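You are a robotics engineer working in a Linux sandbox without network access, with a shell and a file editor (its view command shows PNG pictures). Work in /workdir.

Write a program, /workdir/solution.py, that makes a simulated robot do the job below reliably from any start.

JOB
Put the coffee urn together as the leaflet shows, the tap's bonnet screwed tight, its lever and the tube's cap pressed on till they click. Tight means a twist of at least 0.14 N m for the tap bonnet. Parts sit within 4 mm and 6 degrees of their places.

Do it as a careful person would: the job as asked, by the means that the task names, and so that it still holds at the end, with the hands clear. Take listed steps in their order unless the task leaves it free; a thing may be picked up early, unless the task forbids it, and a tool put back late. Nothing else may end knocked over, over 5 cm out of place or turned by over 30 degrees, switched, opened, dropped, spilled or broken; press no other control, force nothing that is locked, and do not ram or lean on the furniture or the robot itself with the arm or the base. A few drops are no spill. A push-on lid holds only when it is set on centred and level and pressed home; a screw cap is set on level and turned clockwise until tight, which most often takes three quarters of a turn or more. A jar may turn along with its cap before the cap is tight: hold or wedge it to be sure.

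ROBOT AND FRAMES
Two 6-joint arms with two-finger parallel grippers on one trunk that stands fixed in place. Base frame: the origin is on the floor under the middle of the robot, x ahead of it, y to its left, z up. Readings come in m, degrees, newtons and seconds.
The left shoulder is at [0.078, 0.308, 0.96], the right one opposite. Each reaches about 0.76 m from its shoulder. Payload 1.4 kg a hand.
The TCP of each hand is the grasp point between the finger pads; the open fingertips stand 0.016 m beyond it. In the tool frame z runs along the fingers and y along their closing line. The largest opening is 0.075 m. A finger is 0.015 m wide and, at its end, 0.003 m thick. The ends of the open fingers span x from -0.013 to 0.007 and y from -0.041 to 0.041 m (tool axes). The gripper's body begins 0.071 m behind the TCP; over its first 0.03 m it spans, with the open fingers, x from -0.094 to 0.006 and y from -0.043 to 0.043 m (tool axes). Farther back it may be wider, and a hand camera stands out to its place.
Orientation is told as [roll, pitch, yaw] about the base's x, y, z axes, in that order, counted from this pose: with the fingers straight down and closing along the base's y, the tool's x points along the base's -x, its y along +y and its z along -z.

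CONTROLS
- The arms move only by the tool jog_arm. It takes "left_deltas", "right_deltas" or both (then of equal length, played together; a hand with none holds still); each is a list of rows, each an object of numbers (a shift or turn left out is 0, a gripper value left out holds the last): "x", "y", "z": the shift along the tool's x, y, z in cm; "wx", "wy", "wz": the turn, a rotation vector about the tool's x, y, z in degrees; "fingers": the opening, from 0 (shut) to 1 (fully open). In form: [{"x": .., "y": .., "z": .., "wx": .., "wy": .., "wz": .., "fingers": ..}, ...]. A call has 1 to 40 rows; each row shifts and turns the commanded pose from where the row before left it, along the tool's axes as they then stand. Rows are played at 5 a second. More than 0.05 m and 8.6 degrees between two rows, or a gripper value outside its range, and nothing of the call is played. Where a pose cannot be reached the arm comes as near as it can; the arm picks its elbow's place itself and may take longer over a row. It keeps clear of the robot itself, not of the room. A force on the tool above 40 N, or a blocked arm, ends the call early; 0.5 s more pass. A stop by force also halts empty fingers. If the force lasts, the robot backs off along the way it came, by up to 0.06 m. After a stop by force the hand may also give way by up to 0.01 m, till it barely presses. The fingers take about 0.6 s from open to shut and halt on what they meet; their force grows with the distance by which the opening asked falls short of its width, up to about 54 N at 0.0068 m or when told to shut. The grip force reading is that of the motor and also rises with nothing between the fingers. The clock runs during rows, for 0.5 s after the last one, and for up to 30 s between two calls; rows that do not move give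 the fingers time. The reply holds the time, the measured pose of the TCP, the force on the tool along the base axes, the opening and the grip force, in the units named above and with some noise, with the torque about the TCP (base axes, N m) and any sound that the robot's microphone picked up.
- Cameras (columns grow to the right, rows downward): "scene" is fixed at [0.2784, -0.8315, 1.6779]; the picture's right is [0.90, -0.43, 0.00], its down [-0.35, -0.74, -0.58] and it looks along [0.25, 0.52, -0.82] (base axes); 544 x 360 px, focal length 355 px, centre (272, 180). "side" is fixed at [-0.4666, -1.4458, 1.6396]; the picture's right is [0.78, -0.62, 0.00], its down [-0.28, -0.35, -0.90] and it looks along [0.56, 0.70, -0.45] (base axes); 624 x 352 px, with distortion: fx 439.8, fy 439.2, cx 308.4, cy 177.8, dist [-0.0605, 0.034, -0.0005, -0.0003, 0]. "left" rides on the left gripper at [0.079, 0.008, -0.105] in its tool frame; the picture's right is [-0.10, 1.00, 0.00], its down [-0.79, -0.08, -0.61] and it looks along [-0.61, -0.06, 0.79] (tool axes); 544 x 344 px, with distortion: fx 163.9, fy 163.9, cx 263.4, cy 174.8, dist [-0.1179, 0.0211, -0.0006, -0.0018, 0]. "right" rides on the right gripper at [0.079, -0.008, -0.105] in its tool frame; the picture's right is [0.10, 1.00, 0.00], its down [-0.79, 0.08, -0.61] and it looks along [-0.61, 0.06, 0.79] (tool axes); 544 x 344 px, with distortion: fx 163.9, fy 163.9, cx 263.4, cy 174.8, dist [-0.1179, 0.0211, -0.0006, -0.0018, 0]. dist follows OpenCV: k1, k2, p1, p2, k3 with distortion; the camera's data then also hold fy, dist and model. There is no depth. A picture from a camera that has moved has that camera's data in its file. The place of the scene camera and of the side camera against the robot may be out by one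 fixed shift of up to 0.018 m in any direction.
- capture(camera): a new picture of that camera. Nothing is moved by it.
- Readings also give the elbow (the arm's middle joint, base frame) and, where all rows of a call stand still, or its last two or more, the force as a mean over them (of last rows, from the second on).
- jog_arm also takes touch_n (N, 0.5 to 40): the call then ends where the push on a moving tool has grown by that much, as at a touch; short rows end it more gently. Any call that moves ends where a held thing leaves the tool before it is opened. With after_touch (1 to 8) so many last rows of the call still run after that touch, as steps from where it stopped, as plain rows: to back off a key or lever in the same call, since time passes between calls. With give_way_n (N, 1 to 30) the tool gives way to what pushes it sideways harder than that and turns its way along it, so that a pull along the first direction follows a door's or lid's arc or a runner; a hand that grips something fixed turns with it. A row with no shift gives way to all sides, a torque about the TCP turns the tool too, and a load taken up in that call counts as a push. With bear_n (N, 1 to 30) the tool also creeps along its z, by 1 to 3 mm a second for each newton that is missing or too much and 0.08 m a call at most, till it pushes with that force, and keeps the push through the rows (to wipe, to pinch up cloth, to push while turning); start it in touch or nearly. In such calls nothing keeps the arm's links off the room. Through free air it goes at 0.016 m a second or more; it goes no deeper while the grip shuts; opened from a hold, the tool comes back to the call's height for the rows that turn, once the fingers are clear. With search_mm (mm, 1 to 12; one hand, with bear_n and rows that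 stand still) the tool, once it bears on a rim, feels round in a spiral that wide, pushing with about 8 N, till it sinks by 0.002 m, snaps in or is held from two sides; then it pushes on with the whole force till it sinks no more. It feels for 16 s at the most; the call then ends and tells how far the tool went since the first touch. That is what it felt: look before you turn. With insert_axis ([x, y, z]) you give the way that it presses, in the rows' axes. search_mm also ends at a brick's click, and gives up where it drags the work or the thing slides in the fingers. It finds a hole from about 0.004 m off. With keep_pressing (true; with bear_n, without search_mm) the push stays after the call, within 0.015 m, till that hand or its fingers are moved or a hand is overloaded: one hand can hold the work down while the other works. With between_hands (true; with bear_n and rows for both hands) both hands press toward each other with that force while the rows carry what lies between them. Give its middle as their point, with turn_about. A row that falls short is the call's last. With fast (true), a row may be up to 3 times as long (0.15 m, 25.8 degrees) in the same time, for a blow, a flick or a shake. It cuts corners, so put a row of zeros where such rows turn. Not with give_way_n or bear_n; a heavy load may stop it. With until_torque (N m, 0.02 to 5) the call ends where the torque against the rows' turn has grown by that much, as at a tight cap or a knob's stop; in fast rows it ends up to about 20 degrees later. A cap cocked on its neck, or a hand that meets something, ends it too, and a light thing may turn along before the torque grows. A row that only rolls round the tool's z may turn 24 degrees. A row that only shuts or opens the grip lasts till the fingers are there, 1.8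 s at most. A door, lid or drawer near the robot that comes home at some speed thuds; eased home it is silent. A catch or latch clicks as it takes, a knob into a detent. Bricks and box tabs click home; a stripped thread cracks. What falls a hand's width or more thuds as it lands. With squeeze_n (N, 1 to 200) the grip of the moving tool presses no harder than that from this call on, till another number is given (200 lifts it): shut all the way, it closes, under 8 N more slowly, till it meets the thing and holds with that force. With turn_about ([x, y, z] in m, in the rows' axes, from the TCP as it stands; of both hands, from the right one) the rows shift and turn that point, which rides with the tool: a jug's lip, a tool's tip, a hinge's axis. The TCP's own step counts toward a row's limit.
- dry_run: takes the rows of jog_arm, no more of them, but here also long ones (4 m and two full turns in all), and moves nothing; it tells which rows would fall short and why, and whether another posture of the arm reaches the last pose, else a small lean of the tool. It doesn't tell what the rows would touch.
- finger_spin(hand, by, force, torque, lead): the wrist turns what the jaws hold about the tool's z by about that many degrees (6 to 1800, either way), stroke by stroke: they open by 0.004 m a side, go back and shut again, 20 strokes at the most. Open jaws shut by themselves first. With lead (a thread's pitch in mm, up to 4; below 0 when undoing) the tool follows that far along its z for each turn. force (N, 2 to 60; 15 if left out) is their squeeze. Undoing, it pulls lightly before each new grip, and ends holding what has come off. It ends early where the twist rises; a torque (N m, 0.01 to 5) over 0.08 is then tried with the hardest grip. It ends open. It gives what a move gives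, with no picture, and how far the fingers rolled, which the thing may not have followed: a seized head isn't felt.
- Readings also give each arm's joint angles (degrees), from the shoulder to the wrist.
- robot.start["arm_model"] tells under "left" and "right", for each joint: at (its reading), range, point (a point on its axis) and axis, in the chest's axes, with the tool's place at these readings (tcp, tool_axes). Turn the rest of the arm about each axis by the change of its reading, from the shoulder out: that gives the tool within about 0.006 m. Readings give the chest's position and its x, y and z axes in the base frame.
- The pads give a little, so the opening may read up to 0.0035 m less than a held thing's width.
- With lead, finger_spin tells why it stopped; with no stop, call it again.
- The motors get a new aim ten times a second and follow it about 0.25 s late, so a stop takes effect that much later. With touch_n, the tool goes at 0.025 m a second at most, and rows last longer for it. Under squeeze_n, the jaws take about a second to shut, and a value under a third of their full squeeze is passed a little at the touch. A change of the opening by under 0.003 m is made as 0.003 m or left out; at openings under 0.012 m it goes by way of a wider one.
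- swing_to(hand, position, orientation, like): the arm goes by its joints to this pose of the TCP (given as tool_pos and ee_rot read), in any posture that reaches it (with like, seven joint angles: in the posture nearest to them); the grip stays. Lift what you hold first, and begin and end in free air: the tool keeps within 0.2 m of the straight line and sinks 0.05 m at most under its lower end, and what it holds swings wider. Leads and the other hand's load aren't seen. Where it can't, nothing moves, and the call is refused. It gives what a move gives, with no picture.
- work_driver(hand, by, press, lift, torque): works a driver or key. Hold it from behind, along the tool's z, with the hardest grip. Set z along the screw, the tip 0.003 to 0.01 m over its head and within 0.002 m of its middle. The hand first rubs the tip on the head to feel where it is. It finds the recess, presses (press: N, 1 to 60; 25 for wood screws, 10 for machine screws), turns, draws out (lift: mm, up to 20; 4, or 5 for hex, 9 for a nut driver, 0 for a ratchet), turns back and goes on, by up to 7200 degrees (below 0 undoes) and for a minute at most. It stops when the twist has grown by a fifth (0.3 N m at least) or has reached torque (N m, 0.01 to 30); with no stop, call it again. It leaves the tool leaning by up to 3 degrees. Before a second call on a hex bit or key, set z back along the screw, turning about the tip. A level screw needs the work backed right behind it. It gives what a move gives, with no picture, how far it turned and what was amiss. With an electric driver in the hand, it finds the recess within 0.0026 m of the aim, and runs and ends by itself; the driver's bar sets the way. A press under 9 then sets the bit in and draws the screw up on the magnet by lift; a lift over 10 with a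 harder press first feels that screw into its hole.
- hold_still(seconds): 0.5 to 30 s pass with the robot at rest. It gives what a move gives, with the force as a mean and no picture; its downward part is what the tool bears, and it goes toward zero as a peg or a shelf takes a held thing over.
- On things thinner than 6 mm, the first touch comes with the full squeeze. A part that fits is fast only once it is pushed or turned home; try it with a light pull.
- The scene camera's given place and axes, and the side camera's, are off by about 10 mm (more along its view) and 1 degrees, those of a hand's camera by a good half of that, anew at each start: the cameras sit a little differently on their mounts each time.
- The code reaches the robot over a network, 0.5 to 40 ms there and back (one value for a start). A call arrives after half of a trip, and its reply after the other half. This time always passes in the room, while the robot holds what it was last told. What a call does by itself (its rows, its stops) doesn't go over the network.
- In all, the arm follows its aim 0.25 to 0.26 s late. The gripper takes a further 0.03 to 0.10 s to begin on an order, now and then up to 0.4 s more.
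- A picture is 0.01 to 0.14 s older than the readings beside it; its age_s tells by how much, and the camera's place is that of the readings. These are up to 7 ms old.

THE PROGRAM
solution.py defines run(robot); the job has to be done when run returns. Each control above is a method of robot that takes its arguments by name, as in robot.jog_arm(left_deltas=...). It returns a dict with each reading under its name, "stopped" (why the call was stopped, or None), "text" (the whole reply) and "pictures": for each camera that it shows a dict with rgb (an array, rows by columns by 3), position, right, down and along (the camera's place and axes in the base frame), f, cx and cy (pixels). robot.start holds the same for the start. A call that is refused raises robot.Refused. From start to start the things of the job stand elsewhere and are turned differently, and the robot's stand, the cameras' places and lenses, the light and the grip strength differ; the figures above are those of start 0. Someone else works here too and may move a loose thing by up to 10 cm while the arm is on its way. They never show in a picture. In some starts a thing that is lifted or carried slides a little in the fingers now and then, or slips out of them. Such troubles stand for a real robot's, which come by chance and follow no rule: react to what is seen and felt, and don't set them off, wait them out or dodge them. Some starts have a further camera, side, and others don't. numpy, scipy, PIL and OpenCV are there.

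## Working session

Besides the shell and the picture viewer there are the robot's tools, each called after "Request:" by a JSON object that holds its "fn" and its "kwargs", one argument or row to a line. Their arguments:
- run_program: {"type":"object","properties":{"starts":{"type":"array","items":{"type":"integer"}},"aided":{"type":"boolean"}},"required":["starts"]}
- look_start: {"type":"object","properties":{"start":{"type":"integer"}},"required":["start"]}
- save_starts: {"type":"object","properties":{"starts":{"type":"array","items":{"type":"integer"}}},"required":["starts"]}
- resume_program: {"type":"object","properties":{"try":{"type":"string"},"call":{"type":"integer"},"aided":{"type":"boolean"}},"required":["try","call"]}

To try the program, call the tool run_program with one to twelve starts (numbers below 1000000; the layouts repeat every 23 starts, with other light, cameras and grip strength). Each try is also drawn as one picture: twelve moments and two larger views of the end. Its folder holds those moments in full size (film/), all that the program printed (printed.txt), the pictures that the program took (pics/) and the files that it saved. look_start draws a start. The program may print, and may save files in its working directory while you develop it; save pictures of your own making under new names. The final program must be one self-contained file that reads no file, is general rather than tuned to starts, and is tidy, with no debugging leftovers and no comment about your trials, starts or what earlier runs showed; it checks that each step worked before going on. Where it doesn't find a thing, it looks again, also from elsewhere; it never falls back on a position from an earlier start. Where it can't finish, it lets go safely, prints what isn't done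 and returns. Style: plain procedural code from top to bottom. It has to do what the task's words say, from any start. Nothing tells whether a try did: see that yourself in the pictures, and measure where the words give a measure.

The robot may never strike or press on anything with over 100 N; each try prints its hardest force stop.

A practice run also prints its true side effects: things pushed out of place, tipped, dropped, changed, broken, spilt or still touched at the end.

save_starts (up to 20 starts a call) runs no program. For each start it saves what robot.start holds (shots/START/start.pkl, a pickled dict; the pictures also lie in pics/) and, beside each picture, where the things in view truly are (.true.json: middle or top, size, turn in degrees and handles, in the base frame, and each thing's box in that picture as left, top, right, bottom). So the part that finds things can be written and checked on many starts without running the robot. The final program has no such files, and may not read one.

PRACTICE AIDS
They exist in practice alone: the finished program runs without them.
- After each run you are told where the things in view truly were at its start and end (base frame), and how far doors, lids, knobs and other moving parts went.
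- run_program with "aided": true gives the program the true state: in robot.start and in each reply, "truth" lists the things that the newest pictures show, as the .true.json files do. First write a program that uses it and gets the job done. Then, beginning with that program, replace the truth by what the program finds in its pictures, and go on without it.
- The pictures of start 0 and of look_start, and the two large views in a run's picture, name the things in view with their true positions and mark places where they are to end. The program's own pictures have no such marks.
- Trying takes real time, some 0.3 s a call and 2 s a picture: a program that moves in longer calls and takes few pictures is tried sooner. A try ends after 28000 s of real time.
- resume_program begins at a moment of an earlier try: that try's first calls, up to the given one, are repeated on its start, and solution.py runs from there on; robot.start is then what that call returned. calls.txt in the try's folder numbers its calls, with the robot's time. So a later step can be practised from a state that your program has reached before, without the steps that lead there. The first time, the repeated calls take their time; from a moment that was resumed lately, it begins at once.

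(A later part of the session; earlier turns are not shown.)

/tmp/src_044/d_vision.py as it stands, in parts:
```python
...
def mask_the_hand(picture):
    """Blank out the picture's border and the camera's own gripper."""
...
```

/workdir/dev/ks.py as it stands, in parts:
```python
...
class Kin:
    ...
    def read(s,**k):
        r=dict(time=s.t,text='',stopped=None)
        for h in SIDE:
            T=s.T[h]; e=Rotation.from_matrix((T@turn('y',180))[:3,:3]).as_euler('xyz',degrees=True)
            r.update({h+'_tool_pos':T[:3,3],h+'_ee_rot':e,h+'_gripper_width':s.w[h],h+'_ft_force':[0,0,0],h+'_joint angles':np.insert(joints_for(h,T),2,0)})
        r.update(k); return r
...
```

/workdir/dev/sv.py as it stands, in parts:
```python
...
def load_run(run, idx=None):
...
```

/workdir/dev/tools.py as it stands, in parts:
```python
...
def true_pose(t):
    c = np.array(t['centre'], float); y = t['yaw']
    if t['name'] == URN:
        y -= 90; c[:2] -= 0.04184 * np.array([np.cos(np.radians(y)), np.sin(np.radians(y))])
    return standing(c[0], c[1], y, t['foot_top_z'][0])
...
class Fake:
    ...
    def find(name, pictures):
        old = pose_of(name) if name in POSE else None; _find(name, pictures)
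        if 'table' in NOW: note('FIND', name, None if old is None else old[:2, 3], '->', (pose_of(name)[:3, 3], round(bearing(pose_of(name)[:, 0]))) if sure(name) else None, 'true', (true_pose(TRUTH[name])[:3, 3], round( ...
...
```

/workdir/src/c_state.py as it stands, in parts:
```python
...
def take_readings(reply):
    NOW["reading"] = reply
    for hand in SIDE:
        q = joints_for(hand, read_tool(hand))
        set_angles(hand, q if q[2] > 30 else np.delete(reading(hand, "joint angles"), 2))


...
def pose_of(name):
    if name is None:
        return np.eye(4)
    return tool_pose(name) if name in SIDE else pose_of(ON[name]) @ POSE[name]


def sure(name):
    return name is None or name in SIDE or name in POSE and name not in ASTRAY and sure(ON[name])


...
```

```bash
cd /workdir && cat src/i_urn.py; cat dev/load.py; cat dev/tools.py; cat dev/sv.py; cat dev/sm.sh dev/nt.sh
```

```text
# ---------------------------------------------------------------- bringing the urn within reach
#
# Held by its tap or a handle, the urn slides like a trailer: it rolls toward the hand and turns about a point beyond its axis.

# The places to hold it by: where, the width there (m), the hand's headings and its pitches.
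URN_GRIPS = [(TAP @ shift(z=0.098), 0.0306, range(135, 226, 15), range(20, 71, 10))] + [
    (shift(0, 0.122 * side, 0.2158) @ turn("x", -side * lean), 0.012, (0, 180), range(-20, 61, 20)) for side in (-1, 1) for lean in (20, 45, 70)]
URN_BULK = np.array([(0, 0, 20, 95), (125, 0, 80, 15), (165, 0, 70, 25), (0, -110, 215, 35), (0, 110, 215, 35)]) / 1000
WORK_ROOM = np.array([(0, 0, 20, 105), (165, 0, 50, 50), (190, 0, 150, 75), (0, -110, 215, 45), (0, 110, 215, 45)]) / 1000
HAND_BULK = np.array([(-5, 0, -25, 25), (-50, 0, -88, 52), (-44, 0, -150, 40), (75, 0, -110, 30)]) / 1000
# How far from the shoulder a part's seat may lie for easy work, and how far round the urn (degrees).
HANDY = {PLUNGER: (0.55, 85), SPRING: (0.55, 85), BONNET: (0.53, 72), LEVER: (0.55, 85), GLASS: (0.6, 110), CAP: (0.56, 110),
         STEM: (0.58, 180), BASKET: (0.57, 180), SPREADER: (0.56, 180), LID: (0.6, 180)}


def urn_holds():
    """The holds that keep the hand clear of the urn itself, with the pose of the point that it turns about, and the width."""
    own, result = solids_of({name: pose_of(name) for name in POSE if name == URN or ON.get(name) == URN}), []
    for place, width, headings, pitches in URN_GRIPS:
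        balls, pivot = hand_balls(width + 0.016), turn("z", bearing(place[:2, 3])) @ shift(-0.08 ** 2 / length(place[:2, 3]))
        holds = place @ pointing(*np.reshape(np.meshgrid(headings, pitches), (2, -1))) @ shift(0.002, 0, -0.004)
        gaps = (distances(own, carry(pose_of(URN) @ holds, balls[:, :3])) - balls[:, 3]).min(1)
        result += [(hold, pivot, width) for hold in holds[gaps > 0.004]]
    return map(np.array, zip(*result))


def awkwardness(poses, parts, fussy):
    """What it costs, counted in strokes, to fit these parts with the urn at each pose; the first part may be fussy."""
    total = 100 * np.maximum(0.09 - on_table(poses[:, :3, 3]), 0)
    for name in [name for name in parts if name in POSE]:
        seats, costs = (poses @ SEATS[name][0])[:, :2, 3], []
        far, round_ = HANDY[name] - fussy * (name == parts[0]) * np.array([0.025, 18])
        fetch = {hand: length(pose_of(name)[:2, 3] - shoulder(hand)[:2]) for hand in SIDE}
        for hand in SIDE:
            reach = length(seats - shoulder(hand)[:2])
            behind = np.abs(wrap(bearing(seats - poses[:, :2, 3]) - bearing(shoulder(hand) - poses[:, :3, 3]))) - round_
            handed = fetch[hand] > max(0.64, min(fetch.values()))
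            costs.append((np.maximum(np.abs(reach - far + 0.13) - 0.13, 0) / 0.025) ** 2 + (np.maximum(behind, 0) / 15) ** 2
                         + handed * (20 if name in ON_BOARD or fussy and name == parts[0] else 2))
        total = total + np.min(costs, 0)
    return total


def plan_strokes(parts, fussy, stuck):
    """The cheapest of many random series of strokes: for each the hand, the hold, its width and the urn's poses; and the things in their way."""
    holds, pivots, widths = urn_holds()
    things = [name for name in placed_things() if name != URN and ON[name] != URN]
    prices = np.array([2.0 if name in GRIPS and ON[name] is None and name not in stuck else 50.0 for name in things])

    def gaps(poses, balls):
        points = carry(poses, balls[:, :3])
        return np.stack([(distances(solids_of({name: pose_of(name)}), points, 0.17) - balls[:, 3]).min(-1) for name in things], -1)

    start, count, steps = pose_of(URN)[None], 30000, 8
    ends, costs, blocked, series = start, np.zeros(1), np.zeros((1, len(things)), bool), [[]]
    best = awkwardness(start, parts, fussy)[0], [], blocked[0]
    for _ in range(3):
        before, k, hands = RANDOM.integers(len(ends), size=count), RANDOM.integers(len(holds), size=count), RANDOM.choice(list(SIDE), count)
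        turns = np.linspace(*RANDOM.normal(0, 9, (2, count)), steps, axis=1)
        pulls, yaws = RANDOM.uniform(0, 0.03, (count, 1)), np.cumsum(turns, 1)
        x, y = (np.cumsum(pulls * f(np.radians(yaws - turns / 2)), 1) for f in (np.cos, np.sin))
        paths = (ends[before] @ pivots[k])[:, None] @ standing(*np.pad([x, y, yaws], ((0, 0), (0, 0), (1, 0))), 0) @ inverse(pivots[k])[:, None]
        tools, able = paths @ holds[k, None], np.zeros((count, steps + 1), bool)
        for hand in SIDE:
            able[hands == hand] = slack(aim(hand, tools[hands == hand])) > 8
            able[hands == hand, 0] &= slack(aim(hand, backed(tools[hands == hand, 0], 0.045))) > 5
        keep = able.all(1)
        if not keep.any():
            break
        before, k, hands, paths, tools = before[keep], k[keep], hands[keep], paths[keep], tools[keep]
        swept, pulled = gaps(paths[:, 1:], URN_BULK), np.cumsum(length(np.diff(tools[..., :3, 3], axis=1)), 1)
        blocked = blocked[before] | (swept < 0.012).any(1) | (gaps(tools, HAND_BULK) < 0.012).any(1)
        risk = (np.maximum(0.015 + 0.25 * pulled[..., None] - swept, 0) * ~(blocked & (prices < 50))[:, None]).max((1, 2))
        costs = costs[before] + 1 + pulled[:, -1] + (risk / 0.02) ** 2
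        series = [series[b] + [(hand, holds[i], widths[i], path)] for b, hand, i, path in zip(before, hands, k, paths)]
        at_last = blocked | (gaps(paths[:, -1], WORK_ROOM) < 0.012)
        totals = costs + at_last @ prices + awkwardness(paths[:, -1], parts, fussy)
        if totals.min() < best[0]:
            best = totals.min(), series[totals.argmin()], at_last[totals.argmin()]
        keep = np.argsort(totals + 50 * (costs + blocked @ prices + 1 > best[0]))[:300]
        ends, costs, blocked, series = paths[keep, -1], costs[keep], blocked[keep], [series[i] for i in keep]
    return best[1], [name for name, hit in zip(things, best[2]) if hit]


def haul(hand, hold, width, path):
    """Slide the urn through these poses. Held high up, it is lifted a little, or it would tip before it slides."""
    path = inverse(pose_of(URN)) @ path
    approach(hand, URN, hold, width + 0.016)
    set_fingers(hand, 0, squeeze_n=50)
    if abs(opening(hand) - width) < 0.005:
        start, tool = pose_of(URN), tool_pose(hand)
        path = [a @ nudge(share * apart(a, b)) for a, b in zip(path, path[1:]) for share in (1 / 3, 2 / 3, 1)]
        tow(hand, start @ np.array(path) @ inverse(start) @ tool, 9 if hold[2, 3] > 0.15 else 2)
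        POSE[URN] = upright(tool_pose(hand) @ inverse(tool) @ start)
    ASTRAY.add(URN)
    set_fingers(hand, width + 0.016)
    slide(hand, backed(tool_pose(hand), 0.06))
    take_stock()


def bring_urn_near(parts, fussy=0):
    """Slide and turn the urn till the hands can fit these parts, and first move what is in its way."""
    stuck = []
    for _ in range(12):
        strokes, in_the_way = plan_strokes(parts, fussy, stuck)
        if not strokes:
            return
        if in_the_way:
            balls = [(path, URN_BULK) for _, _, _, path in strokes] + [(path @ hold, HAND_BULK) for _, hold, _, path in strokes]
            balls += [(strokes[-1][3][-1:], WORK_ROOM)]
            balls = [np.r_[point, ball[3]] for poses, group in balls for points in carry(poses, group[:, :3]) for point, ball in zip(points, group)]
            if in_the_way[0] not in GRIPS or not sure(in_the_way[0]) or not set_aside(in_the_way[0], keep_off=balls):
                stuck.append(in_the_way[0])
        else:
            haul(*strokes[0])
import glob as _g
for _f in sorted(_g.glob('/workdir/src/*.py'))+['/workdir/dev/tools.py']:
    exec(compile(open(_f).read(),_f,'exec'),globals())
# ---- development helpers (exec'd after the source parts)
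import pickle, time
np.set_printoptions(precision=4, suppress=True, linewidth=170)
LOG, SHOTS, TRUTH = [], [], {}
_call = call
def note_truth(r):
    t = r.get('truth')
    if t:
        for x in (t if isinstance(t, list) else t['things']): TRUTH[x['name']] = x
def call(control, **k):
    r = _call(control, **k); note_truth(r)
    LOG.append((len(LOG) + 1, control, k, {a: b for a, b in r.items() if a != 'pictures'}))
    if control == 'capture':
        p = dict(r['pictures'][k['camera']])
        p.update(cam=k['camera'], n=len(LOG), tag=NOW.get('tag', ''), read={a: b for a, b in NOW['reading'].items() if a not in ('pictures', 'truth', 'text', 'arm_model')}, truth=dict(TRUTH), held=dict(HELD), on=dict(ON), bent=dict(BENT), pose={a: b.copy() for a, b in POSE.items()})
        SHOTS.append(p)
    return r
def shot(cam, tag=''):
    NOW['tag'] = tag; return call('capture', camera=cam)['pictures'][cam]
def true_pose(t):
    c = np.array(t['centre'], float); y = t['yaw']
    if t['name'] == URN:
        y -= 90; c[:2] -= 0.04184 * np.array([np.cos(np.radians(y)), np.sin(np.radians(y))])
    return standing(c[0], c[1], y, t['foot_top_z'][0])
def use_truth():
    for n, t in TRUTH.items():
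        if n in SHAPES and n not in HELD.values(): believe(n, true_pose(t), doubt(0.5, 0.2, 0.1, 0.5))
def show(hand, tag=''):
    r = NOW['reading']
    extra = [l for l in r['text'].split('\n') if not l.startswith(('left_', 'right_', 'chest', 'time', 'left joints', 'right joints'))]
    print(len(LOG), tag, 't', r['time'], 'p', reading(hand, 'tool_pos'), 'F', r.get(hand + '_mean force', r[hand + '_ft_force']), 'T', r[hand + '_torque'], 'w', r[hand + '_gripper_width'], r[hand + '_gripper_force'], (r['stopped'] or '')[:60], [e for e in extra if not e.startswith('stopped')])
def tr(n):
    t = TRUTH[n]; print('   truth', n, true_pose(t)[:3, 3], 'yaw', t['yaw'], 'tilt', t.get('tilt'), t['foot_top_z'])
def experiment(robot, main):
    begin(robot); note_truth(robot.start)
    try: main()
    finally: pickle.dump(dict(log=LOG, shots=SHOTS, start=dict(robot.start)), open('data.pkl', 'wb'))
CAM0 = {h: np.array(m) for h, m in dict(
    left=[[-0.10, -0.79, -0.61, 0.0794], [1.0, -0.08, -0.06, 0.0068], [0, -0.61, 0.79, -0.1034], [0, 0, 0, 1]],
    right=[[0.10, -0.79, -0.61, 0.080], [1.0, 0.08, 0.06, -0.0067], [0, -0.61, 0.79, -0.105], [0, 0, 0, 1]]).items()}
def rand_view(hand, target, dist, margin=0.035, pitch=(-15, 65), down=(0, 90), n=3000, spread=0.5):
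    "a random free pose from which the target is in the clear part of the picture"
    R = RANDOM
    ax = pointing(bearing(target - shoulder(hand)) + R.uniform(-110, 110, n), R.uniform(*pitch, n), R.normal(0, 18, n))
    d = unit(np.c_[R.uniform(-spread, spread, n), R.uniform(-0.7, -0.05, n), np.ones(n)]) * R.uniform(*dist, n)[:, None]
    p = carry(CAM0[hand], d); off = np.einsum('nij,nj->ni', ax[:, :3, :3], p)
    look = np.einsum('nij,nj->ni', ax[:, :3, :3], unit(p - CAM0[hand][:3, 3])); el = np.degrees(np.arcsin(-look[:, 2]))
    ax[:, :3, 3] = target - off; q = joints_for(hand, ax)
    ok = (slack(q) > 3) & (el > down[0]) & (el < down[1]); q = q[ok]
    if len(q): q = q[clearance(hand, q, room(hand), tool_balls(hand)) > margin]
    if not len(q): return None
    q = q[:4]; return q[np.argmin(np.abs(q - angles(hand)).max(1))]
def visit(hand, target, dist, tag, **k):
    q = rand_view(hand, np.array(target), dist, **k)
    if q is None: print('no view', tag); return
    try: travel(hand, q, 0.03)
    except Trouble as e: print(tag, e); return
    jog(hand, [{}]); shot(hand, tag); use_truth()

def draw(picture, names=None, k=2.0, gamma=0.75):
    im = cv2.resize(np.clip((picture['rgb'] / 255.) ** gamma * 255, 0, 255).astype(np.uint8), None, fx=k, fy=k, interpolation=cv2.INTER_CUBIC)
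    hand = ON[picture['camera']]
    for n in (names or [n for n in SHAPES if n in POSE] + ([hand] if hand else [])):
        pose = inverse(pose_of(picture['camera'])) @ pose_of(n)
        S_ = finger_edges(picture['width']) if n in SIDE else edge_samples(SHAPES[n], 3 * max(length(pose[:3, 3]), 0.1) / picture['f'])
        P, _, sh = outline(S_, pose)
        if n not in SIDE: sh = edge_scores(picture, S_, pose, 1)[1] & unhidden(picture, n, S_, pose)
        for u in project(picture, carry(pose, P))[sh]: cv2.circle(im, tuple(((u + .5) * k * 16 - 8).astype(int)), 12, (255, 0, 255), -1, cv2.LINE_AA, 4)
    return im
class Fake:
    class Refused(Exception): pass
    def __init__(s, start): s.start = start
def mont(ims, out='/workdir/pics/a.png', cols=3, scale=1.0, labels=None):
    import sys; sys.path.insert(0, '/workdir/dev'); import mont as M; M.mont(ims, out, cols, scale, labels)

# ---- overlays, checkpoints
import os
VERB = dict(fit=[], on=True, base=0)
_trial = trial
def trial(picture, name, *a, **k):
    f = _trial(picture, name, *a, **k); VERB.setdefault('all', []).append(f); return f
_observe = observe
def observe(picture, name, *a, **k):
    was = POSE[name].copy() if ON.get(name) in SIDE and name in GRIPS else None
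    VERB['all'] = []; r = _observe(picture, name, *a, **k); VERB['pic'] = picture; fs = [f for f in VERB['all'] if f]
    if fs:
        f = ([f for f in fs if f['share'] == r] or fs)[0]
        VERB['fit'].append('%s%s%s %.2f/%d/%.0f' % ('' if r >= SEEN else '!', name.split()[-1], '' if f is fs[0] else '~%.2f' % fs[0]['share'], f['share'], f['count'], f['surprise']))
        if was is not None and f is not fs[0]:
            g = shift(z=GRIPS[name][0] / 1000); T = tool_pose(ON[name]); d = turn('z', 90 - bearing(T[:, 1]))[:3, :3] @ T[:3, :3] @ (POSE[name] @ g - was @ g)[:3, 3]
            VERB['fit'][-1] += '{fw %.1f up %.1f sw %.1f}' % (1000 * d[0], 1000 * d[2], np.degrees(Rotation.from_matrix((POSE[name] @ inverse(was))[:3, :3]).as_rotvec()[1]))
    return r
def ncall(): return VERB['base'] + len(LOG)
def note(*a):
    with open('notes.txt', 'a') as f: print(ncall(), '%.0fs' % NOW['reading']['time'], *a, file=f)
_look = look
def look(hand, *first, **k):
    VERB['fit'].clear(); r = _look(hand, *first, **k)
    os.makedirs('dbg', exist_ok=True); p = VERB['pic']
    cv2.imwrite('dbg/%04d.png' % ncall(), np.vstack([draw(p), cv2.resize(np.clip((p['rgb'] / 255.) ** .75 * 255, 0, 255).astype(np.uint8), None, fx=2, fy=2, interpolation=cv2.INTER_CUBIC)])[..., ::-1])
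    extra = ''
    if URN in TRUTH and 'truth' in NOW['reading'] and TRUTH[URN].get('tilt'): extra = 'URN TILT %s' % TRUTH[URN]['tilt']
    if hand in HELD and HELD[hand] in TRUTH and 'truth' in NOW['reading']:
        n = HELD[hand]; t = TRUTH[n]; P = pose_of(n); mid = carry(P, np.array([[0, 0, SKINS[n][:, 2].max() / 2]]))[0]
        extra += '| held err %s tilt est %.1f true %s' % (np.round(1000 * (np.array(t['centre']) - mid), 1), np.degrees(np.arccos(min(1, P[2, 2]))), t.get('tilt'))
    note('look', hand, ' '.join(VERB['fit']), extra); return r
def checkpoint():
    pickle.dump(dict(NOW={a: b for a, b in NOW.items() if a not in ('robot', 'reading')}, POSE=POSE, ON=ON, BENT=BENT, HELD=HELD, TRUTH=TRUTH, ASTRAY=ASTRAY, DROPPED=DROPPED), open('ck%04d.pkl' % ncall(), 'wb'))
def restore(run, n, robot=None):
    d = pickle.load(open(glob.glob(f'/workdir/runs/{run}*/ck{n:04d}.pkl')[0], 'rb')); VERB['base'] = n
    for a, b in d.items(): globals()[a].update(b)
    NOW.setdefault('setbacks', 0)
    if robot is not None:
        NOW['robot'] = robot; take_readings(robot.start); note_truth(robot.start)
def resume(robot, run, n, main):
    restore(run, n, robot)
    try: main()
    finally: pickle.dump(dict(log=LOG, shots=SHOTS, start=dict(robot.start)), open('data.pkl', 'wb'))
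import glob
def rel(name, to=None):
    "true place of a thing in the urn's true axes (mm)"
    t = TRUTH[name]; U = true_pose(TRUTH[URN]); c = carry(inverse(U), np.array([t['centre']]))[0]
    return '%s true in urn %s z %s tilt %s yaw %.0f' % (name, np.round(1000 * c[:2], 1), np.round(1000 * (np.array(t['foot_top_z']) - TABLE), 1), t.get('tilt'), wrap(t['yaw'] - TRUTH[URN]['yaw']))
def est(name):
    P = relative(URN, name)[0]; return '%s est in urn %s tilt %.1f' % (name, np.round(1000 * P[:3, 3], 1), np.degrees(np.arccos(min(1, P[2, 2]))))

# ---- step notes
def both(name):
    return (est(name) + ' | ' + rel(name)[len(name) + 1:]) if name in TRUTH and URN in TRUTH and name in POSE else (est(name) if name in POSE and URN in POSE else name)
def state(hand):
    r = NOW['reading']; heard = [l for l in r['text'].split('\n') if l.startswith('heard')]
    return 'F %s w %.1f %s %s' % (r.get(hand + '_ft_force'), 1000 * opening(hand), (r.get('stopped') or '')[:50], heard or '')
def wrap_note(fname, after):
    f = globals()[fname]
    def g(*a, **k):
        held = dict(HELD); r = f(*a, **k)
        try: after(held, r, *a, **k)
        except Exception as e: note('NOTE FAILED', fname, repr(e))
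        return r
    globals()[fname] = g
def urn_note():
    return 'urn est %s %.0f' % (POSE[URN][:2, 3], bearing(POSE[URN][:, 0])) + (' true %s %.0f tilt %s' % (true_pose(TRUTH[URN])[:2, 3], wrap(TRUTH[URN]['yaw'] - 90), TRUTH[URN].get('tilt')) if URN in TRUTH else '')
def report(trouble):
    import traceback
    checkpoint(); note('TROUBLE', str(trouble), [f.name for f in traceback.extract_tb(trouble.__traceback__) if f.name != 'g'][2:], [state(h) for h in SIDE],
                       [(n, TRUTH[n]['centre'], TRUTH[n].get('tilt'), TRUTH[n]['yaw']) for n in ASTRAY if n in TRUTH])
def attempt(step, *arguments):
    try: step(*arguments)
    except (Trouble, ValueError) as trouble:
        print('Setback:', trouble); report(trouble); return False
    return True
if not os.environ.get('KIN'):
    def glided(held, r, hand, goal, *a):
        import inspect
        if any(f.function == 'offer' for f in inspect.stack(0)):
            note('glided', '%.1f %.1f %.1f' % tuple(1000 * turn('z', 90 - bearing(tool_pose(hand)[:, 1]))[:3, :3] @ ((tool_pose(hand) - goal) @ POSE[HELD[hand]])[:3, 3]))
    wrap_note('glide', glided)
    wrap_note('take', lambda held, r, hand, name, hold: note('TAKEN', hand, 'pitch %.0f' % np.degrees(np.arccos(-hold[2, 2])), both(name), state(hand)))
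    wrap_note('lower', lambda held, r, hand, goal: note('lowered', 'left %.1f' % (1000 * (tool_pose(hand) - goal)[2, 3]), both(HELD[hand]) if hand in HELD else '', state(hand)))
    _lower = lower
    def lower(hand, goal):
        n = HELD.get(hand)
        if n in TRUTH and URN in TRUTH and 'truth' in NOW['reading'] and off_seat(n)[0] < 15:
            # the middle of the part against the seat's axis, in the hand's heading: estimated and true
            U = true_pose(TRUTH[URN]); back = turn('z', 90 - bearing(tool_pose(hand)[:, 1]))[:2, :2]
            axis = np.array(TRUTH[PLUNGER]['centre']) if n in ON_TAP[1:] else np.array(TRUTH[GLASS]['centre']) if n == CAP else (U @ SEATS[n][0])[:3, 3]
            mid = carry(pose_of(n), np.array([[0, 0, SKINS[n][:, 2].max() / 2]]))[0]
            note('aligned', n, 'up %.0f' % off_seat(n)[1], 'est %.1f %.1f' % tuple(1000 * back @ (mid - (pose_of(URN) @ SEATS[n][0])[:3, 3])[:2]), 'true %.1f %.1f' % tuple(1000 * back @ (np.array(TRUTH[n]['centre']) - axis)[:2]), 'tilt', TRUTH[n].get('tilt'), 'pitch %.0f' % np.degrees(np.arccos(-tool_pose(hand)[2, 2])))
        _lower(hand, goal)
    wrap_note('let_go', lambda held, r, hand, carrier: note('LET GO', both(held[hand])))
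    wrap_note('seated', lambda held, r, name: note('SEATED', r, np.round(off_seat(name), 1), both(name)))
    wrap_note('haul', lambda held, r, hand, hold, width, path: note('HAULED', hand, width, 'planned', path[-1][:2, 3], '%.0f' % bearing(path[-1][:, 0]), urn_note()))
    wrap_note('press_home', lambda held, r, hand, *a: note('pressed', r, both(HELD[hand]), state(hand)))
    wrap_note('orbit', lambda held, r, hand, name, deg, *a, **k: note('orbit %.0f went %.0f' % (deg, r[0]), r[1], both(name), reading(hand, 'torque')) if deg < 0 else None)
    wrap_note('stroke_lid_near', lambda held, r: note('DRAWN', r, both(LID)))
    _find = find
    def find(name, pictures):
        old = pose_of(name) if name in POSE else None; _find(name, pictures)
        if 'table' in NOW: note('FIND', name, None if old is None else old[:2, 3], '->', (pose_of(name)[:3, 3], round(bearing(pose_of(name)[:, 0]))) if sure(name) else None, 'true', (true_pose(TRUTH[name])[:3, 3], round(bearing(true_pose(TRUTH[name])[:, 0])), TRUTH[name].get('tilt')) if name in TRUTH else '?')
    _settle = settle
    def settle(name, pose, pictures):
        r = _settle(name, pose, pictures); P = POSE[name]
        VERB.setdefault('cand', []).append('%.2f(%.3f %.3f %.3f t%.0f b%.0f)' % (r, *carry(P, np.array([[0, 0, SKINS[name][:, 2].max() / 2]]))[0], np.degrees(np.arccos(min(1, P[2, 2]))), bearing(P[:, 2]))); return r
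    _recover = recover
    def recover(name, pictures):
        checkpoint(); VERB['cand'] = []; t0 = time.time(); _recover(name, pictures); c = VERB['cand']; t = TRUTH.get(name)
        note('RECOVER', name, sure(name), c[-1] if sure(name) else '', 'others', sorted(set(c))[::-1][:3], 'true', t and (t['centre'], t.get('tilt'), t['yaw']), '%.0fs' % (time.time() - t0))
    wrap_note('put_in', lambda held, r, hand: checkpoint())
    wrap_note('bring_urn_near', lambda held, r, *a: checkpoint())
    wrap_note('survey', lambda held, r: (note('SURVEY', urn_note(), [n for n in SHAPES if n not in POSE]), checkpoint()))
def go_on():
    troubles = 0
    while parts_left() and troubles < 6:
        try: next_step()
        except Trouble as trouble: troubles += 1; report(trouble)
    note('END', parts_left())
    for n in SEATS: note('  final', both(n))
def replay(run, ck, n):
    "offline: the filter of a checkpoint, with the picture of call n"
    d = pickle.load(open(glob.glob(f'/workdir/runs/{run}*/data.pkl')[0], 'rb')); restore(run, ck)
    base = len(open(glob.glob(f'/workdir/runs/{run}*/calls.txt')[0]).read().strip().split('\n')) - len(d['log'])
    s = [s for s in d['shots'] if s['n'] + base == n][0]; take_readings(s['read']); TRUTH.update(s['truth'])
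    return prepare(s['cam'], s)

_run = run
def full(robot):
    note_truth(robot.start); t0 = time.time()
    try: _run(robot)
    finally:
        note('END', parts_left(), 'real %.0f' % (time.time() - t0))
        for n in SEATS: note('  final', both(n))
        pickle.dump(dict(log=LOG, shots=SHOTS, start=dict(robot.start)), open('data.pkl', 'wb'))

# ---- practice: let parts go on the way, to try the recovery
def start_number(): return int(os.getcwd().split('start')[-1])
def dropping(robot, parts, drops, share=(0.1, 1.0), limit=5):
    global parts_left, put_in
    R = np.random.default_rng(start_number()); todo = list(parts); drops = list(drops); real = put_in
    def parts_left():
        left = [n for n in todo if ON.get(n) != URN]
        if left and NOW['setbacks'] >= limit:
            note('GIVEN UP', left[0]); todo.remove(left[0]); NOW['setbacks'] = 0
            if left[0] in ASTRAY: ASTRAY.discard(left[0]); POSE.pop(left[0]); ON.pop(left[0])
            return left[1:]
        return left
    def put_in(hand):
        name = HELD[hand]
        if name not in drops: return real(hand)
        drops.remove(name); spin = HEADINGS[ease_by_spin(hand).argmax()]; park(OTHER[hand], 45)
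        path = route(hand, angles(hand), aim(hand, over_seat(name, spin, SEATS[name][1] + 20)), room(arm=OTHER[hand]), tool_balls(hand), 0.02)
        q = np.concatenate([between(a, b, 0.5) for a, b in zip([angles(hand)] + path, path)]); q = q[:max(2, int(len(q) * R.uniform(*share)))]
        follow(hand, list(q[1::4]) + [q[-1]], 0.7); at = pose_of(name)[:3, 3]
        set_fingers(hand, opening(hand) + 0.006); jog(hand, [{}] * 5); shot('scene')
        note('DROPPED', name, at, name in TRUTH and (TRUTH[name]['centre'], TRUTH[name].get('tilt')))
        raise Trouble('dropped on purpose')
    full(robot)
exec(open('/workdir/dev/load.py').read())
def load_run(run, idx=None):
    d=pickle.load(open(run+'/data.pkl','rb')); begin(Fake(d['start'])); TRUTH.clear(); note_truth(d['start'])
    P=[prepare(c,p) for c,p in d['start']['pictures'].items() if c in SIDE]
    F=[prepare(c,p) for c,p in d['start']['pictures'].items() if c not in SIDE]
    for i,s in enumerate(d['shots']):
        if idx is not None and i not in idx: continue
        take_readings(s['read']); P.append(prepare(s['cam'],s)); TRUTH.update(s['truth'])
    return d,P,F
#!/bin/bash
# dev/sm.sh RUN : the unusual notes only
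for d in /workdir/runs/$1*; do echo "== ${d##*/}: $(grep -c lowered $d/notes.txt) lowered, $(grep -c 'URN TILT' $d/notes.txt) tilted looks, moves: $(grep -o '[a-z]*~[0-9.]* [0-9.]*' $d/notes.txt | tr '\n' ',')"
grep -v ' look \| orbit \| final \| TAKEN \| lowered \| aligned \| glided \| LET GO \| pressed True\|SURVEY' $d/notes.txt | sed -E 's/ est in urn//; s/true in urn //; s/stopped in row [0-9]+ \([a-z]+ hand\): /!/; s/the force on the to[^,]*//; s/array//g; s/ +/ /g; s/\[ /[/g; s/tap |coffee |sight |pump //g; s/([0-9]\.[0-9]{3})[0-9]+/\1/g' | cut -c1-${W:-230}; done
#!/bin/bash
# dev/nt.sh RUN [from to] : notes; without a range the looks are left out
f=$(ls -d /workdir/runs/$1*|head -1)/notes.txt
if [ -z "$2" ]; then grep -v ' look \| orbit \| final \| glided ' $f; else awk -v a=$2 -v b=$3 '$1>=a && $1<=b' $f; fi | sed -E 's/ est in urn//; s/true in urn //; s/stopped in row [0-9]+ \([a-z]+ hand\): /!/; s/the force on the to.*//; s/ +/ /g; s/\[ /[/g; s/tap |coffee |sight |pump |urn lid/ /g' | cut -c1-${W:-210}
```

```bash
cd /workdir && dev/nt.sh 046_start14 0 260 | grep -v 'FIND.*None' | head -60; ls runs/046_start14 | head -30
```

```text
51 109s SURVEY urn est [0.7415 0.1763] -80 true [0.7377 0.1612] -80 tilt 0 [' stem', ' basket']
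54 128s look left urn 0.85/181/1 board 1.00/64/0 plunger 0.65/26/0 spring 1.00/14/0 lever 1.00/22/0 tube 0.94/53/0 bonnet 1.00/20/0 cap 1.00/15/0 plate 0.97/39/1 lid 1.00/73/0 
55 128s look right !urn 0.20/178/2 !board 0.00/35/0 !plunger 0.14/21/5 !spring 0.00/14/1 !lever 0.04/25/0 !tube 0.48/33/2 bonnet 0.62/16/0 !cap 0.00/14/0 !plate 0.03/67/0 !lid 0.00/47/0 
110 219s look left urn 0.80/317/0 tube 0.74/27/2 bonnet 0.87/15/0 cap 0.93/14/0 plate 0.92/12/0 lid 0.95/20/0 
112 221s look left urn 0.76/278/0 lid 1.00/16/0 
126 243s look left board 1.00/64/0 plunger 0.65/26/0 spring 1.00/14/0 lever 1.00/22/0 tube 0.89/53/0 bonnet 1.00/20/0 cap 1.00/15/0 plate 1.00/37/0 lid 1.00/73/0 
127 243s look right !board 0.00/35/0 !plunger 0.14/21/1 !lever 0.08/25/0 !tube 0.42/33/6 bonnet 0.75/16/0 !cap 0.00/14/0 !plate 0.03/67/0 !lid 0.00/50/0 
144 267s FIND  urn [0.6709 0.1768] -> (array([0.6694, 0.1409, 0.7399]), -103) true (array([0.6651, 0.1266, 0.74 ]), -104, 0)
178 322s HAULED left 0.012 planned [0.6715 0.1764] -90 urn est [0.6694 0.1409] -103 true [0.6651 0.1266] -104 tilt 0
182 338s look right !urn 0.19/272/9 !board 0.13/38/24 !tube 0.11/55/1 !bonnet 0.00/13/0 
182 338s TROUBLE the  urn is not where it was ['bring_urn_near', 'haul', 'approach', 'expect', 'lose'] ['F [-0.8, -1.2, -1.9] w 13.7 ', 'F [1.6, 0.3, -0.6] w 46.4 '] [(' stem', [0.477, -0.176, 0.835], 0, -147.0
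186 345s look left board 1.00/64/0 plunger 0.69/26/0 spring 0.93/14/0 lever 1.00/23/0 tube 0.98/53/0 bonnet 1.00/20/0 cap 1.00/15/0 plate 1.00/39/0 lid 1.00/73/0 
187 345s look right !board 0.00/35/0 !plunger 0.14/21/4 !spring 0.00/14/0 !lever 0.08/25/0 !tube 0.42/33/3 bonnet 0.69/16/0 !cap 0.00/14/0 !plate 0.04/67/0 !lid 0.00/50/0 
204 369s FIND  urn [0.6693 0.1409] -> (array([0.6694, 0.1411, 0.74 ]), -103) true (array([0.6651, 0.1266, 0.74 ]), -104, 0)
242 442s look right !urn 0.14/275/10 !board 0.16/38/25 !tube 0.05/57/1 !bonnet 0.00/11/0 !lid 0.00/11/0 
242 442s TROUBLE the  urn is not where it was ['bring_urn_near', 'haul', 'approach', 'expect', 'lose'] ['F [0.3, 1.0, 0.5] w 13.7 ', 'F [0.4, -0.3, 1.0] w 46.4 '] [(' stem', [0.477, -0.176, 0.835], 0, -147.0), 
245 448s look left board 1.00/64/0 plunger 0.73/26/0 spring 0.71/14/0 lever 0.86/22/0 tube 0.98/53/0 bonnet 1.00/20/0 cap 1.00/15/0 plate 0.97/39/0 lid 1.00/73/0 
246 448s look right !board 0.03/35/0 !plunger 0.14/21/0 !spring 0.00/14/0 !lever 0.08/25/0 !tube 0.45/33/10 bonnet 0.69/16/0 !cap 0.00/14/0 !plate 0.03/67/0 !lid 0.00/50/0 
calls.txt
ck0051.pkl
ck0182.pkl
ck0242.pkl
ck0301.pkl
ck0360.pkl
ck0439.pkl
ck0498.pkl
ck0558.pkl
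ck0601.pkl
data.pkl
dbg
film
film.png
notes.txt
pics
printed.txt
solution.py
```

```bash
cd /workdir && cat > dev/sv2.py <<'EOF'
import sys, os
os.environ['KIN']='1'
exec(open('/workdir/dev/sv.py').read())
def offline_survey(run, verbose=False, n=7):
    d,P,F=load_run(run, range(n))
    NOW.update({"urn is near": False, "setbacks": 0})
    take_readings(d['start'])
    for p,h in zip(P[:2],SIDE):
        assert p['camera']==h+' camera'
        observe(p,h); mask_the_hand(p)
    for p in P[2:]: mask_the_hand(p)
    for k,p in enumerate(P): p['k']=k
    ASTRAY.update(SEARCH)
    return d,P
if __name__=='__main__':
    run=glob.glob('/workdir/runs/'+sys.argv[1])[0]
    d,P,F=load_run(run, range(7)); print([p['camera'] for p in P])
    order=[[p for p in P[:2] if p['camera']==h+' camera'][0] for h in SIDE]; P[:2]=order
    NOW.update({"urn is near": False, "setbacks": 0}); take_readings(d['start'])
    for p,h in zip(P[:2],SIDE): print(h, observe(p,h)); mask_the_hand(p)
    for k,p in enumerate(P): p['k']=k; mask_the_hand(p)
    ASTRAY.update(SEARCH)
    ob=observe
    def observe(p,name,*a,**k):
        VERB['fit'].clear(); r=ob(p,name,*a,**k)
        if VERB['fit']: print('  ',p['k'],p['camera'][:1],VERB['fit'][0],end=';')
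        return r
    for name in SEARCH:
        print(name, end=' '); find(name,P)
        print('\n   =>', sure(name) and np.round(1000*(pose_of(name)[:2,3]-true_pose(TRUTH[name])[:2,3])) if name in TRUTH else sure(name), np.round(BENT['right joints'],1), np.round(BENT['left joints'],1))
EOF
time python3 dev/sv2.py 046_start14 | cut -c1-420
```

```text
['right camera', 'left camera', 'left camera', 'left camera', 'left camera', 'right camera', 'right camera', 'right camera', 'scene camera']
left 0.94
right 1.0
coffee urn    3 l urn 0.90/125/3;   2 l urn 0.81/166/3;   0 l !urn 1.00/26/2;   4 l urn 0.82/88/4;   5 r urn 0.69/68/7;   6 r !urn 0.14/129/2;   1 r !urn 0.13/113/12;   8 s urn 0.81/242/3;   3 l urn 0.84/191/1;   2 l urn 0.82/240/0;   0 l !urn 0.80/40/1;   4 l urn 0.84/99/1;   5 r urn 0.60/93/0;   6 r !urn 0.15/178/2;   1 r !urn 0.18/145/10;   8 s urn 0.84/292/0;
   => [ 4. 16.] [-0.2 -0.5 -0.2  2.7 -1.9  5.9] [-0.3  0.5  0.4 -0.9  1.   2.3]
spreader plate    1 r plate 0.82/49/5;   6 r !plate 0.04/68/0;   7 r !plate 0.98/65/35;   5 r !plate 0.06/49/1;   2 l plate 1.00/50/4;   3 l plate 1.00/37/0;   0 l plate 0.97/35/0;   8 s plate 0.92/64/0;
   => [10. 11.] [-0.  -0.7 -0.1  4.  -0.8  5.8] [-0.3  0.6  0.4 -0.7  0.9  2.2]
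urn lid    3 l lid 1.00/73/0;   0 l lid 1.00/33/0;   4 l lid 1.00/71/1;   2 l lid 0.96/68/0;   5 r !lid 0.38/13/0;   6 r !lid 0.00/50/0;   8 s lid 0.95/111/2;   1 r !lid 0.21/43/6;
   => [-1. 13.] [-0.  -0.7 -0.1  4.  -0.8  5.9] [-0.3  0.6  0.2 -0.7  0.8  2.2]
coffee basket 
   => False [-0.  -0.7 -0.1  4.  -0.8  5.9] [-0.3  0.6  0.2 -0.7  0.8  2.2]
leaflet 
   => False [-0.  -0.7 -0.1  4.  -0.8  5.9] [-0.3  0.6  0.2 -0.7  0.8  2.2]
tap parts board    3 l board 0.90/202/0;   0 l board 0.84/114/0;   2 l board 0.93/176/0;   4 l board 0.89/149/1;   5 r !board 0.08/155/2;   6 r !board 0.03/145/0;   1 r !board 0.15/137/3;   8 s board 0.85/222/1;
   => [2. 9.] [-0.  -0.7 -0.1  4.  -0.8  5.9] [-0.4  0.6  0.2 -0.7  0.8  2. ]
pump stem 
   => False [-0.  -0.7 -0.1  4.  -0.8  5.9] [-0.4  0.6  0.2 -0.7  0.8  2. ]
tube cap    2 l cap 1.00/18/0;   3 l cap 1.00/15/0;   5 r !cap 0.00/14/0;   6 r !cap 0.00/14/0;   0 l cap 1.00/14/0;   1 r !cap 0.21/14/0;   8 s cap 1.00/19/0;
   => [5. 9.] [-0.  -0.7 -0.1  4.  -0.8  5.9] [-0.4  0.6  0.2 -0.7  0.8  2. ]
tap bonnet    2 l bonnet 1.00/21/1;   3 l bonnet 1.00/20/0;   0 l bonnet 1.00/18/0;   5 r !bonnet 0.88/17/90;   6 r bonnet 0.65/17/7;   1 r !bonnet 0.07/15/0;   8 s bonnet 1.00/24/0;
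   => [ 3. 11.] [-0.4 -1.1 -0.3  4.9 -0.7  3.5] [-0.3  0.6  0.2 -0.7  0.7  2. ]
real	0m29.079s
user	0m30.683s
sys	0m0.788s
```

```bash
cd /workdir && python3 dev/dbg.py 046_start14 "54:55" "(0,0,1088,688)" 2 0.8 0; cat dev/dbg.py | head -20
```

```text
# python3 dev/dbg.py RUN calls [x0,y0,x1,y1 in 1x px] [cols] [scale] [raw: 0 overlay,1 raw,2 both]
import sys,glob,cv2,numpy as np
sys.path.insert(0,'/workdir/dev');from mont import mont
run=glob.glob('/workdir/runs/'+sys.argv[1]+'*')[0];F=sorted(glob.glob(run+'/dbg/*.png'));N=[int(f[-8:-4]) for f in F]
want=set(eval('np.r_[%s]'%sys.argv[2]).tolist());c=eval(sys.argv[3]) if len(sys.argv)>3 else (170,60,370,220)
cols=int(sys.argv[4]) if len(sys.argv)>4 else 4;sc=float(sys.argv[5]) if len(sys.argv)>5 else 1;raw=int(sys.argv[6]) if len(sys.argv)>6 else 0
ims=[];L=[]
for f,n in zip(F,N):
    if n in want:
        im=cv2.imread(f)[...,::-1];h=im.shape[0]//2
        for k in ([0,1] if raw==2 else [raw]): ims.append(im[k*h:(k+1)*h][2*c[1]:2*c[3],2*c[0]:2*c[2]]);L.append(n)
mont(ims,'/workdir/pics/a.png',cols,sc,L)
```

View /workdir/pics/a.png

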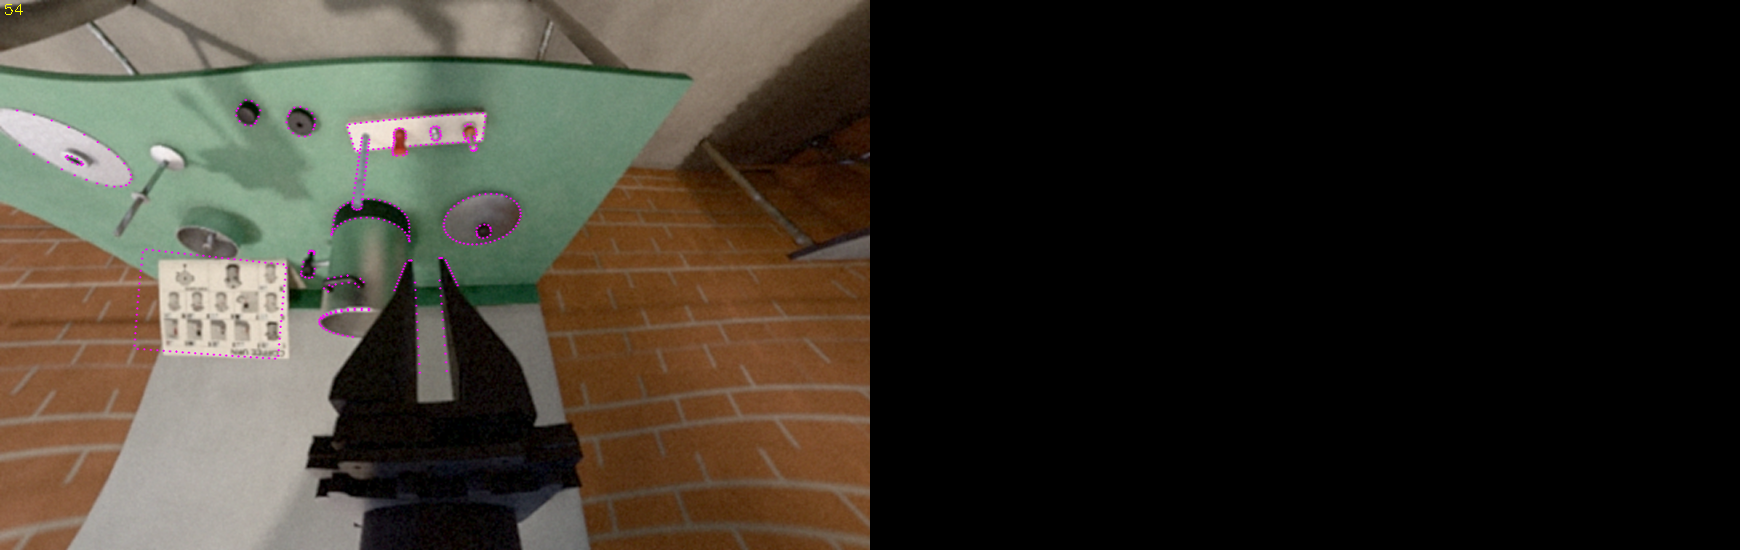

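```bash
cd /workdir && time python3 dev/sv2.py 046_start1 | cut -c1-330; dev/nt.sh 046_start1 335 352 | cut -c1-250; ls -d runs/*/data.pkl | wc -l
```

```text
['right camera', 'left camera', 'left camera', 'left camera', 'left camera', 'right camera', 'right camera', 'right camera', 'scene camera']
left 0.94
right 0.96
coffee urn    1 r !urn 0.92/36/1;   5 r urn 0.76/152/2;   2 l urn 0.93/139/1;   6 r urn 0.74/167/5;   3 l urn 0.78/167/1;   0 l urn 0.84/120/1;   7 r !urn 0.67/15/4;   8 s urn 0.87/221/1;   1 r !urn 0.90/42/0;   2 l urn 0.93/216/0;   5 r urn 0.78/199/0;   6 r urn 0.76/233/0;   3 l urn 0.83/247/0;   0 l urn 0.86/164/0;   7 r !urn
   => [2. 2.] [ 0.   0.3 -0.3 -2.1 -2.2  4.7] [-0.5  0.6 -0.3  0.1 -0.   2. ]
spreader plate    6 r plate 0.97/68/0;   1 r plate 1.00/38/0;   7 r plate 0.97/66/0;   5 r plate 0.90/29/0;   2 l plate 1.00/48/1;   3 l plate 1.00/38/1;   0 l plate 1.00/35/0;   8 s plate 1.00/32/1;
   => [5. 3.] [-0.   0.3 -0.2 -2.2 -2.4  4.3] [-0.5  0.7 -0.2  0.1  0.   2.1]
urn lid    0 l lid 1.00/83/0;   3 l lid 1.00/82/1;   4 l lid 1.00/78/1;   2 l lid 0.97/75/0;   1 r lid 0.93/59/0;   5 r lid 0.91/43/0;   6 r lid 0.84/57/1;   8 s lid 1.00/80/2;
   => [0. 3.] [-0.   0.4 -0.3 -2.2 -2.4  4.4] [-0.6  0.7 -0.2  0.2  0.   2.1]
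coffee basket 
   => False [-0.   0.4 -0.3 -2.2 -2.4  4.4] [-0.6  0.7 -0.2  0.2  0.   2.1]
leaflet    6 r leaflet 0.88/93/14;   1 r leaflet 0.84/19/1;   7 r leaflet 0.89/122/1;   5 r leaflet 0.80/82/1;   2 l leaflet 0.90/10/0;   3 l leaflet 0.78/74/0;   0 l leaflet 0.63/62/1;   8 s leaflet 0.72/158/4;
   => True [-0.2  0.5 -0.2 -2.3 -2.4  4.4] [-0.4  0.7 -0.1  0.1  0.   2.1]
tap parts board    0 l board 0.80/188/0;   3 l board 0.87/206/0;   2 l board 0.93/148/0;   4 l board 0.82/114/0;   1 r board 0.83/173/1;   5 r board 0.77/161/0;   6 r board 0.86/146/0;   8 s board 0.91/175/2;
   => [-0.  2.] [-0.1  0.5 -0.2 -2.4 -2.3  4.5] [-0.4  0.7 -0.   0.   0.   2.1]
pump stem    1 r stem 0.69/67/0;   6 r stem 0.73/77/0;   5 r stem 0.74/76/0;   7 r stem 0.69/55/0;   2 l stem 0.69/58/1;   3 l stem 0.77/60/0;   0 l stem 0.80/56/0;   8 s stem 0.88/80/0;
   => [-2.  2.] [-0.1  0.5 -0.2 -2.3 -2.3  4.5] [-0.4  0.7 -0.  -0.   0.   2.1]
tube cap    1 r cap 0.95/21/1;   6 r cap 0.84/19/0;   5 r cap 1.00/8/0;   2 l cap 1.00/14/2;   3 l cap 1.00/11/2;   0 l cap 1.00/14/0;
   => [-0.  1.] [-0.1  0.5 -0.2 -2.4 -2.3  4.5] [-0.4  0.8  0.  -0.   0.   2.2]
tap bonnet    1 r bonnet 1.00/21/0;   5 r bonnet 1.00/20/0;   2 l bonnet 1.00/20/1;   6 r bonnet 1.00/20/0;   3 l bonnet 1.00/19/1;   0 l bonnet 1.00/17/0;   8 s bonnet 1.00/21/0;
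   => [-1.  1.] [-0.1  0.5 -0.1 -2.4 -2.3  4.5] [-0.3  0.8  0.  -0.   0.   2.2]
343 513s FIND  basket None -> None true (array([0.686, -0.365, 0.74 ]), -1, 0)
347 524s look left bonnet 0.98/44/2 urn 0.78/176/1 cap 1.00/23/0 stem 0.79/94/1 plate 0.89/63/1 
348 525s TROUBLE the left arm was stopped: !
351 531s look left urn 0.81/268/2 board 1.00/68/1 lever 1.00/26/0 tube 0.78/55/0 bonnet 1.00/19/0 cap 1.00/12/1 stem 0.89/18/0 plate 1.00/39/0 lid 0.98/83/0 
352 531s look right urn 0.78/262/3 board 1.00/40/0 lever 1.00/25/0 tube 0.86/35/0 bonnet 1.00/20/0 cap 0.89/19/0 stem 0.75/79/0 plate 0.96/69/0 lid 0.97/31/0 
66
real	0m29.867s
user	0m31.052s
sys	0m0.844s
```

```bash
cd /workdir && cat dev/shots.py; python3 dev/shots.py 046_start1/ "0:52" "coffee basket" 40 7 3; cat dev/lg.py
```

```text
# python3 dev/shots.py RUN "a:b" name half cols scale : crops round a thing's true place
import sys,glob,pickle
exec(open('/workdir/dev/load.py').read())
run=glob.glob('/workdir/runs/'+sys.argv[1]+'*')[0];d=pickle.load(open(run+'/data.pkl','rb'))
base=len(open(run+'/calls.txt').read().strip().split('\n'))-len(d['log'])
want=set(eval('np.r_[%s]'%sys.argv[2]).tolist());name=eval(sys.argv[3]);h=int(sys.argv[4]);ims=[];L=[]
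for s in d['shots']:
    if s['n']+base in want:
        u=project(s,carry(inverse(camera_place(s)),np.array([s['truth'][name]['centre']])))[0].astype(int)
        if not(0<u[0]<s['rgb'].shape[1] and 0<u[1]<s['rgb'].shape[0]): continue
        im=np.pad(((s['rgb']/255.)**.75*255).astype(np.uint8),((h,h),(h,h),(0,0)))[u[1]:u[1]+2*h,u[0]:u[0]+2*h]
        ims.append(im if s['cam']=='scene' else im[::-1,::-1].copy());L.append('%d %s'%(s['n']+base,s['cam']))
mont(ims,'/workdir/pics/a.png',int(sys.argv[5]),float(sys.argv[6]),L)
# python3 dev/lg.py RUN a:b [hand]
import pickle,sys,glob,numpy as np
np.set_printoptions(precision=4,suppress=True,linewidth=200)
run=glob.glob('/workdir/runs/'+sys.argv[1]+'*')[0]; d=pickle.load(open(run+'/data.pkl','rb')); a,b=map(int,sys.argv[2].split(':'))
base=len(open(run+'/calls.txt').read().strip().split('\n'))-len(d['log'])
for n,c,k,r in d['log']:
    if a<=n+base<b and c!='capture':
        h='left' if 'left_deltas' in k else 'right'; rows=k.get(h+'_deltas',[]); tot=np.array([[x.get(q,0) for q in ('x','y','z','wx','wy','wz')] for x in rows]).sum(0) if rows else 0
        print(n+base,h[0],len(rows),np.round(tot,1),{x:y for x,y in k.items() if 'deltas' not in x and x!='insert_axis'},[x['fingers'] for x in rows if 'fingers' in x][:1],'p',np.array(r[h+'_tool_pos']),'F',r[h+'_ft_force'],'w',r[h+'_gripper_width'],r[h+'_gripper_force'],(r['stopped'] or '')[:90],[l for l in r['text'].split('\n') if l.startswith('heard')] or '')Traceback (most recent call last):
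  File "/workdir/dev/shots.py", line 4, in <module>
    run=glob.glob('/workdir/runs/'+sys.argv[1]+'*')[0];d=pickle.load(open(run+'/data.pkl','rb'))
                                                                     ~~~~^^^^^^^^^^^^^^^^^^^^^^
FileNotFoundError: [Errno 2] No such file or directory: '/workdir/runs/046_start1/film/data.pkl'
```

```bash
cd /workdir && sed -i "s#glob.glob('/workdir/runs/'+sys.argv\[1\]+'\*')\[0\]#sorted(glob.glob('/workdir/runs/'+sys.argv[1]+'*'))[0]#" dev/shots.py dev/lg.py dev/dbg.py && sed -i "s#glob.glob(f'/workdir/runs/{run}\*/\([a-z{}:0-9.]*\)')\[0\]#sorted(glob.glob(f'/workdir/runs/{run}*/\1'))[0]#g" dev/tools.py && grep -n "sorted(glob" dev/tools.py | cut -c1-150; python3 dev/shots.py 046_start1 "0:52" BASKET 40 7 3; python3 dev/lg.py 046_start1 343:351 | cut -c1-260
```

```text
110:    d = pickle.load(open(sorted(glob.glob(f'/workdir/runs/{run}*/ck{n:04d}.pkl'))[0], 'rb')); VERB['base'] = n
200:    d = pickle.load(open(sorted(glob.glob(f'/workdir/runs/{run}*/data.pkl'))[0], 'rb')); restore(run, ck)
201:    base = len(open(sorted(glob.glob(f'/workdir/runs/{run}*/calls.txt'))[0]).read().strip().split('\n')) - len(d['log'])
344 r 5 [-0.1 -5.  -0.2  4.1 -0.   9. ] {} [] p [ 0.2658 -0.5054  1.1095] F [-0.7, -0.5, -0.2] w 0.0137 0.1  
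345 l 1 [0 0 0 0 0 0] {} [0.78] p [0.2976 0.4666 1.1096] F [0.5, 0.5, 1.1] w 0.0589 0.0  
346 l 18 [  2.3 -50.6  26.3  41.  -19.7  66. ] {} [] p [0.3818 0.0072 0.8817] F [-0.3, 1.7, 1.4] w 0.0589 0.1  
348 l 6 [ 3.5 -0.1  8.3  0.   0.1 -0.2] {} [] p [ 0.3965 -0.0063  0.8541] F [-5.6, 2.2, 3.0] w 0.0585 0.1 stopped in row 4 (left hand): the force on the tool passed its limit at 40 N (the readings 
349 l 15 [  3.1  27.8 -30.7 -18.9  23.8 -37.6] {} [] p [0.3513 0.302  1.1087] F [-0.1, 0.4, -1.1] w 0.0589 0.0  
350 r 9 [  1.1  22.8  -0.6 -18.3  -0.1 -40.7] {} [] p [ 0.3505 -0.2996  1.1098] F [0.5, -0.2, -0.6] w 0.0137 0.0  
```

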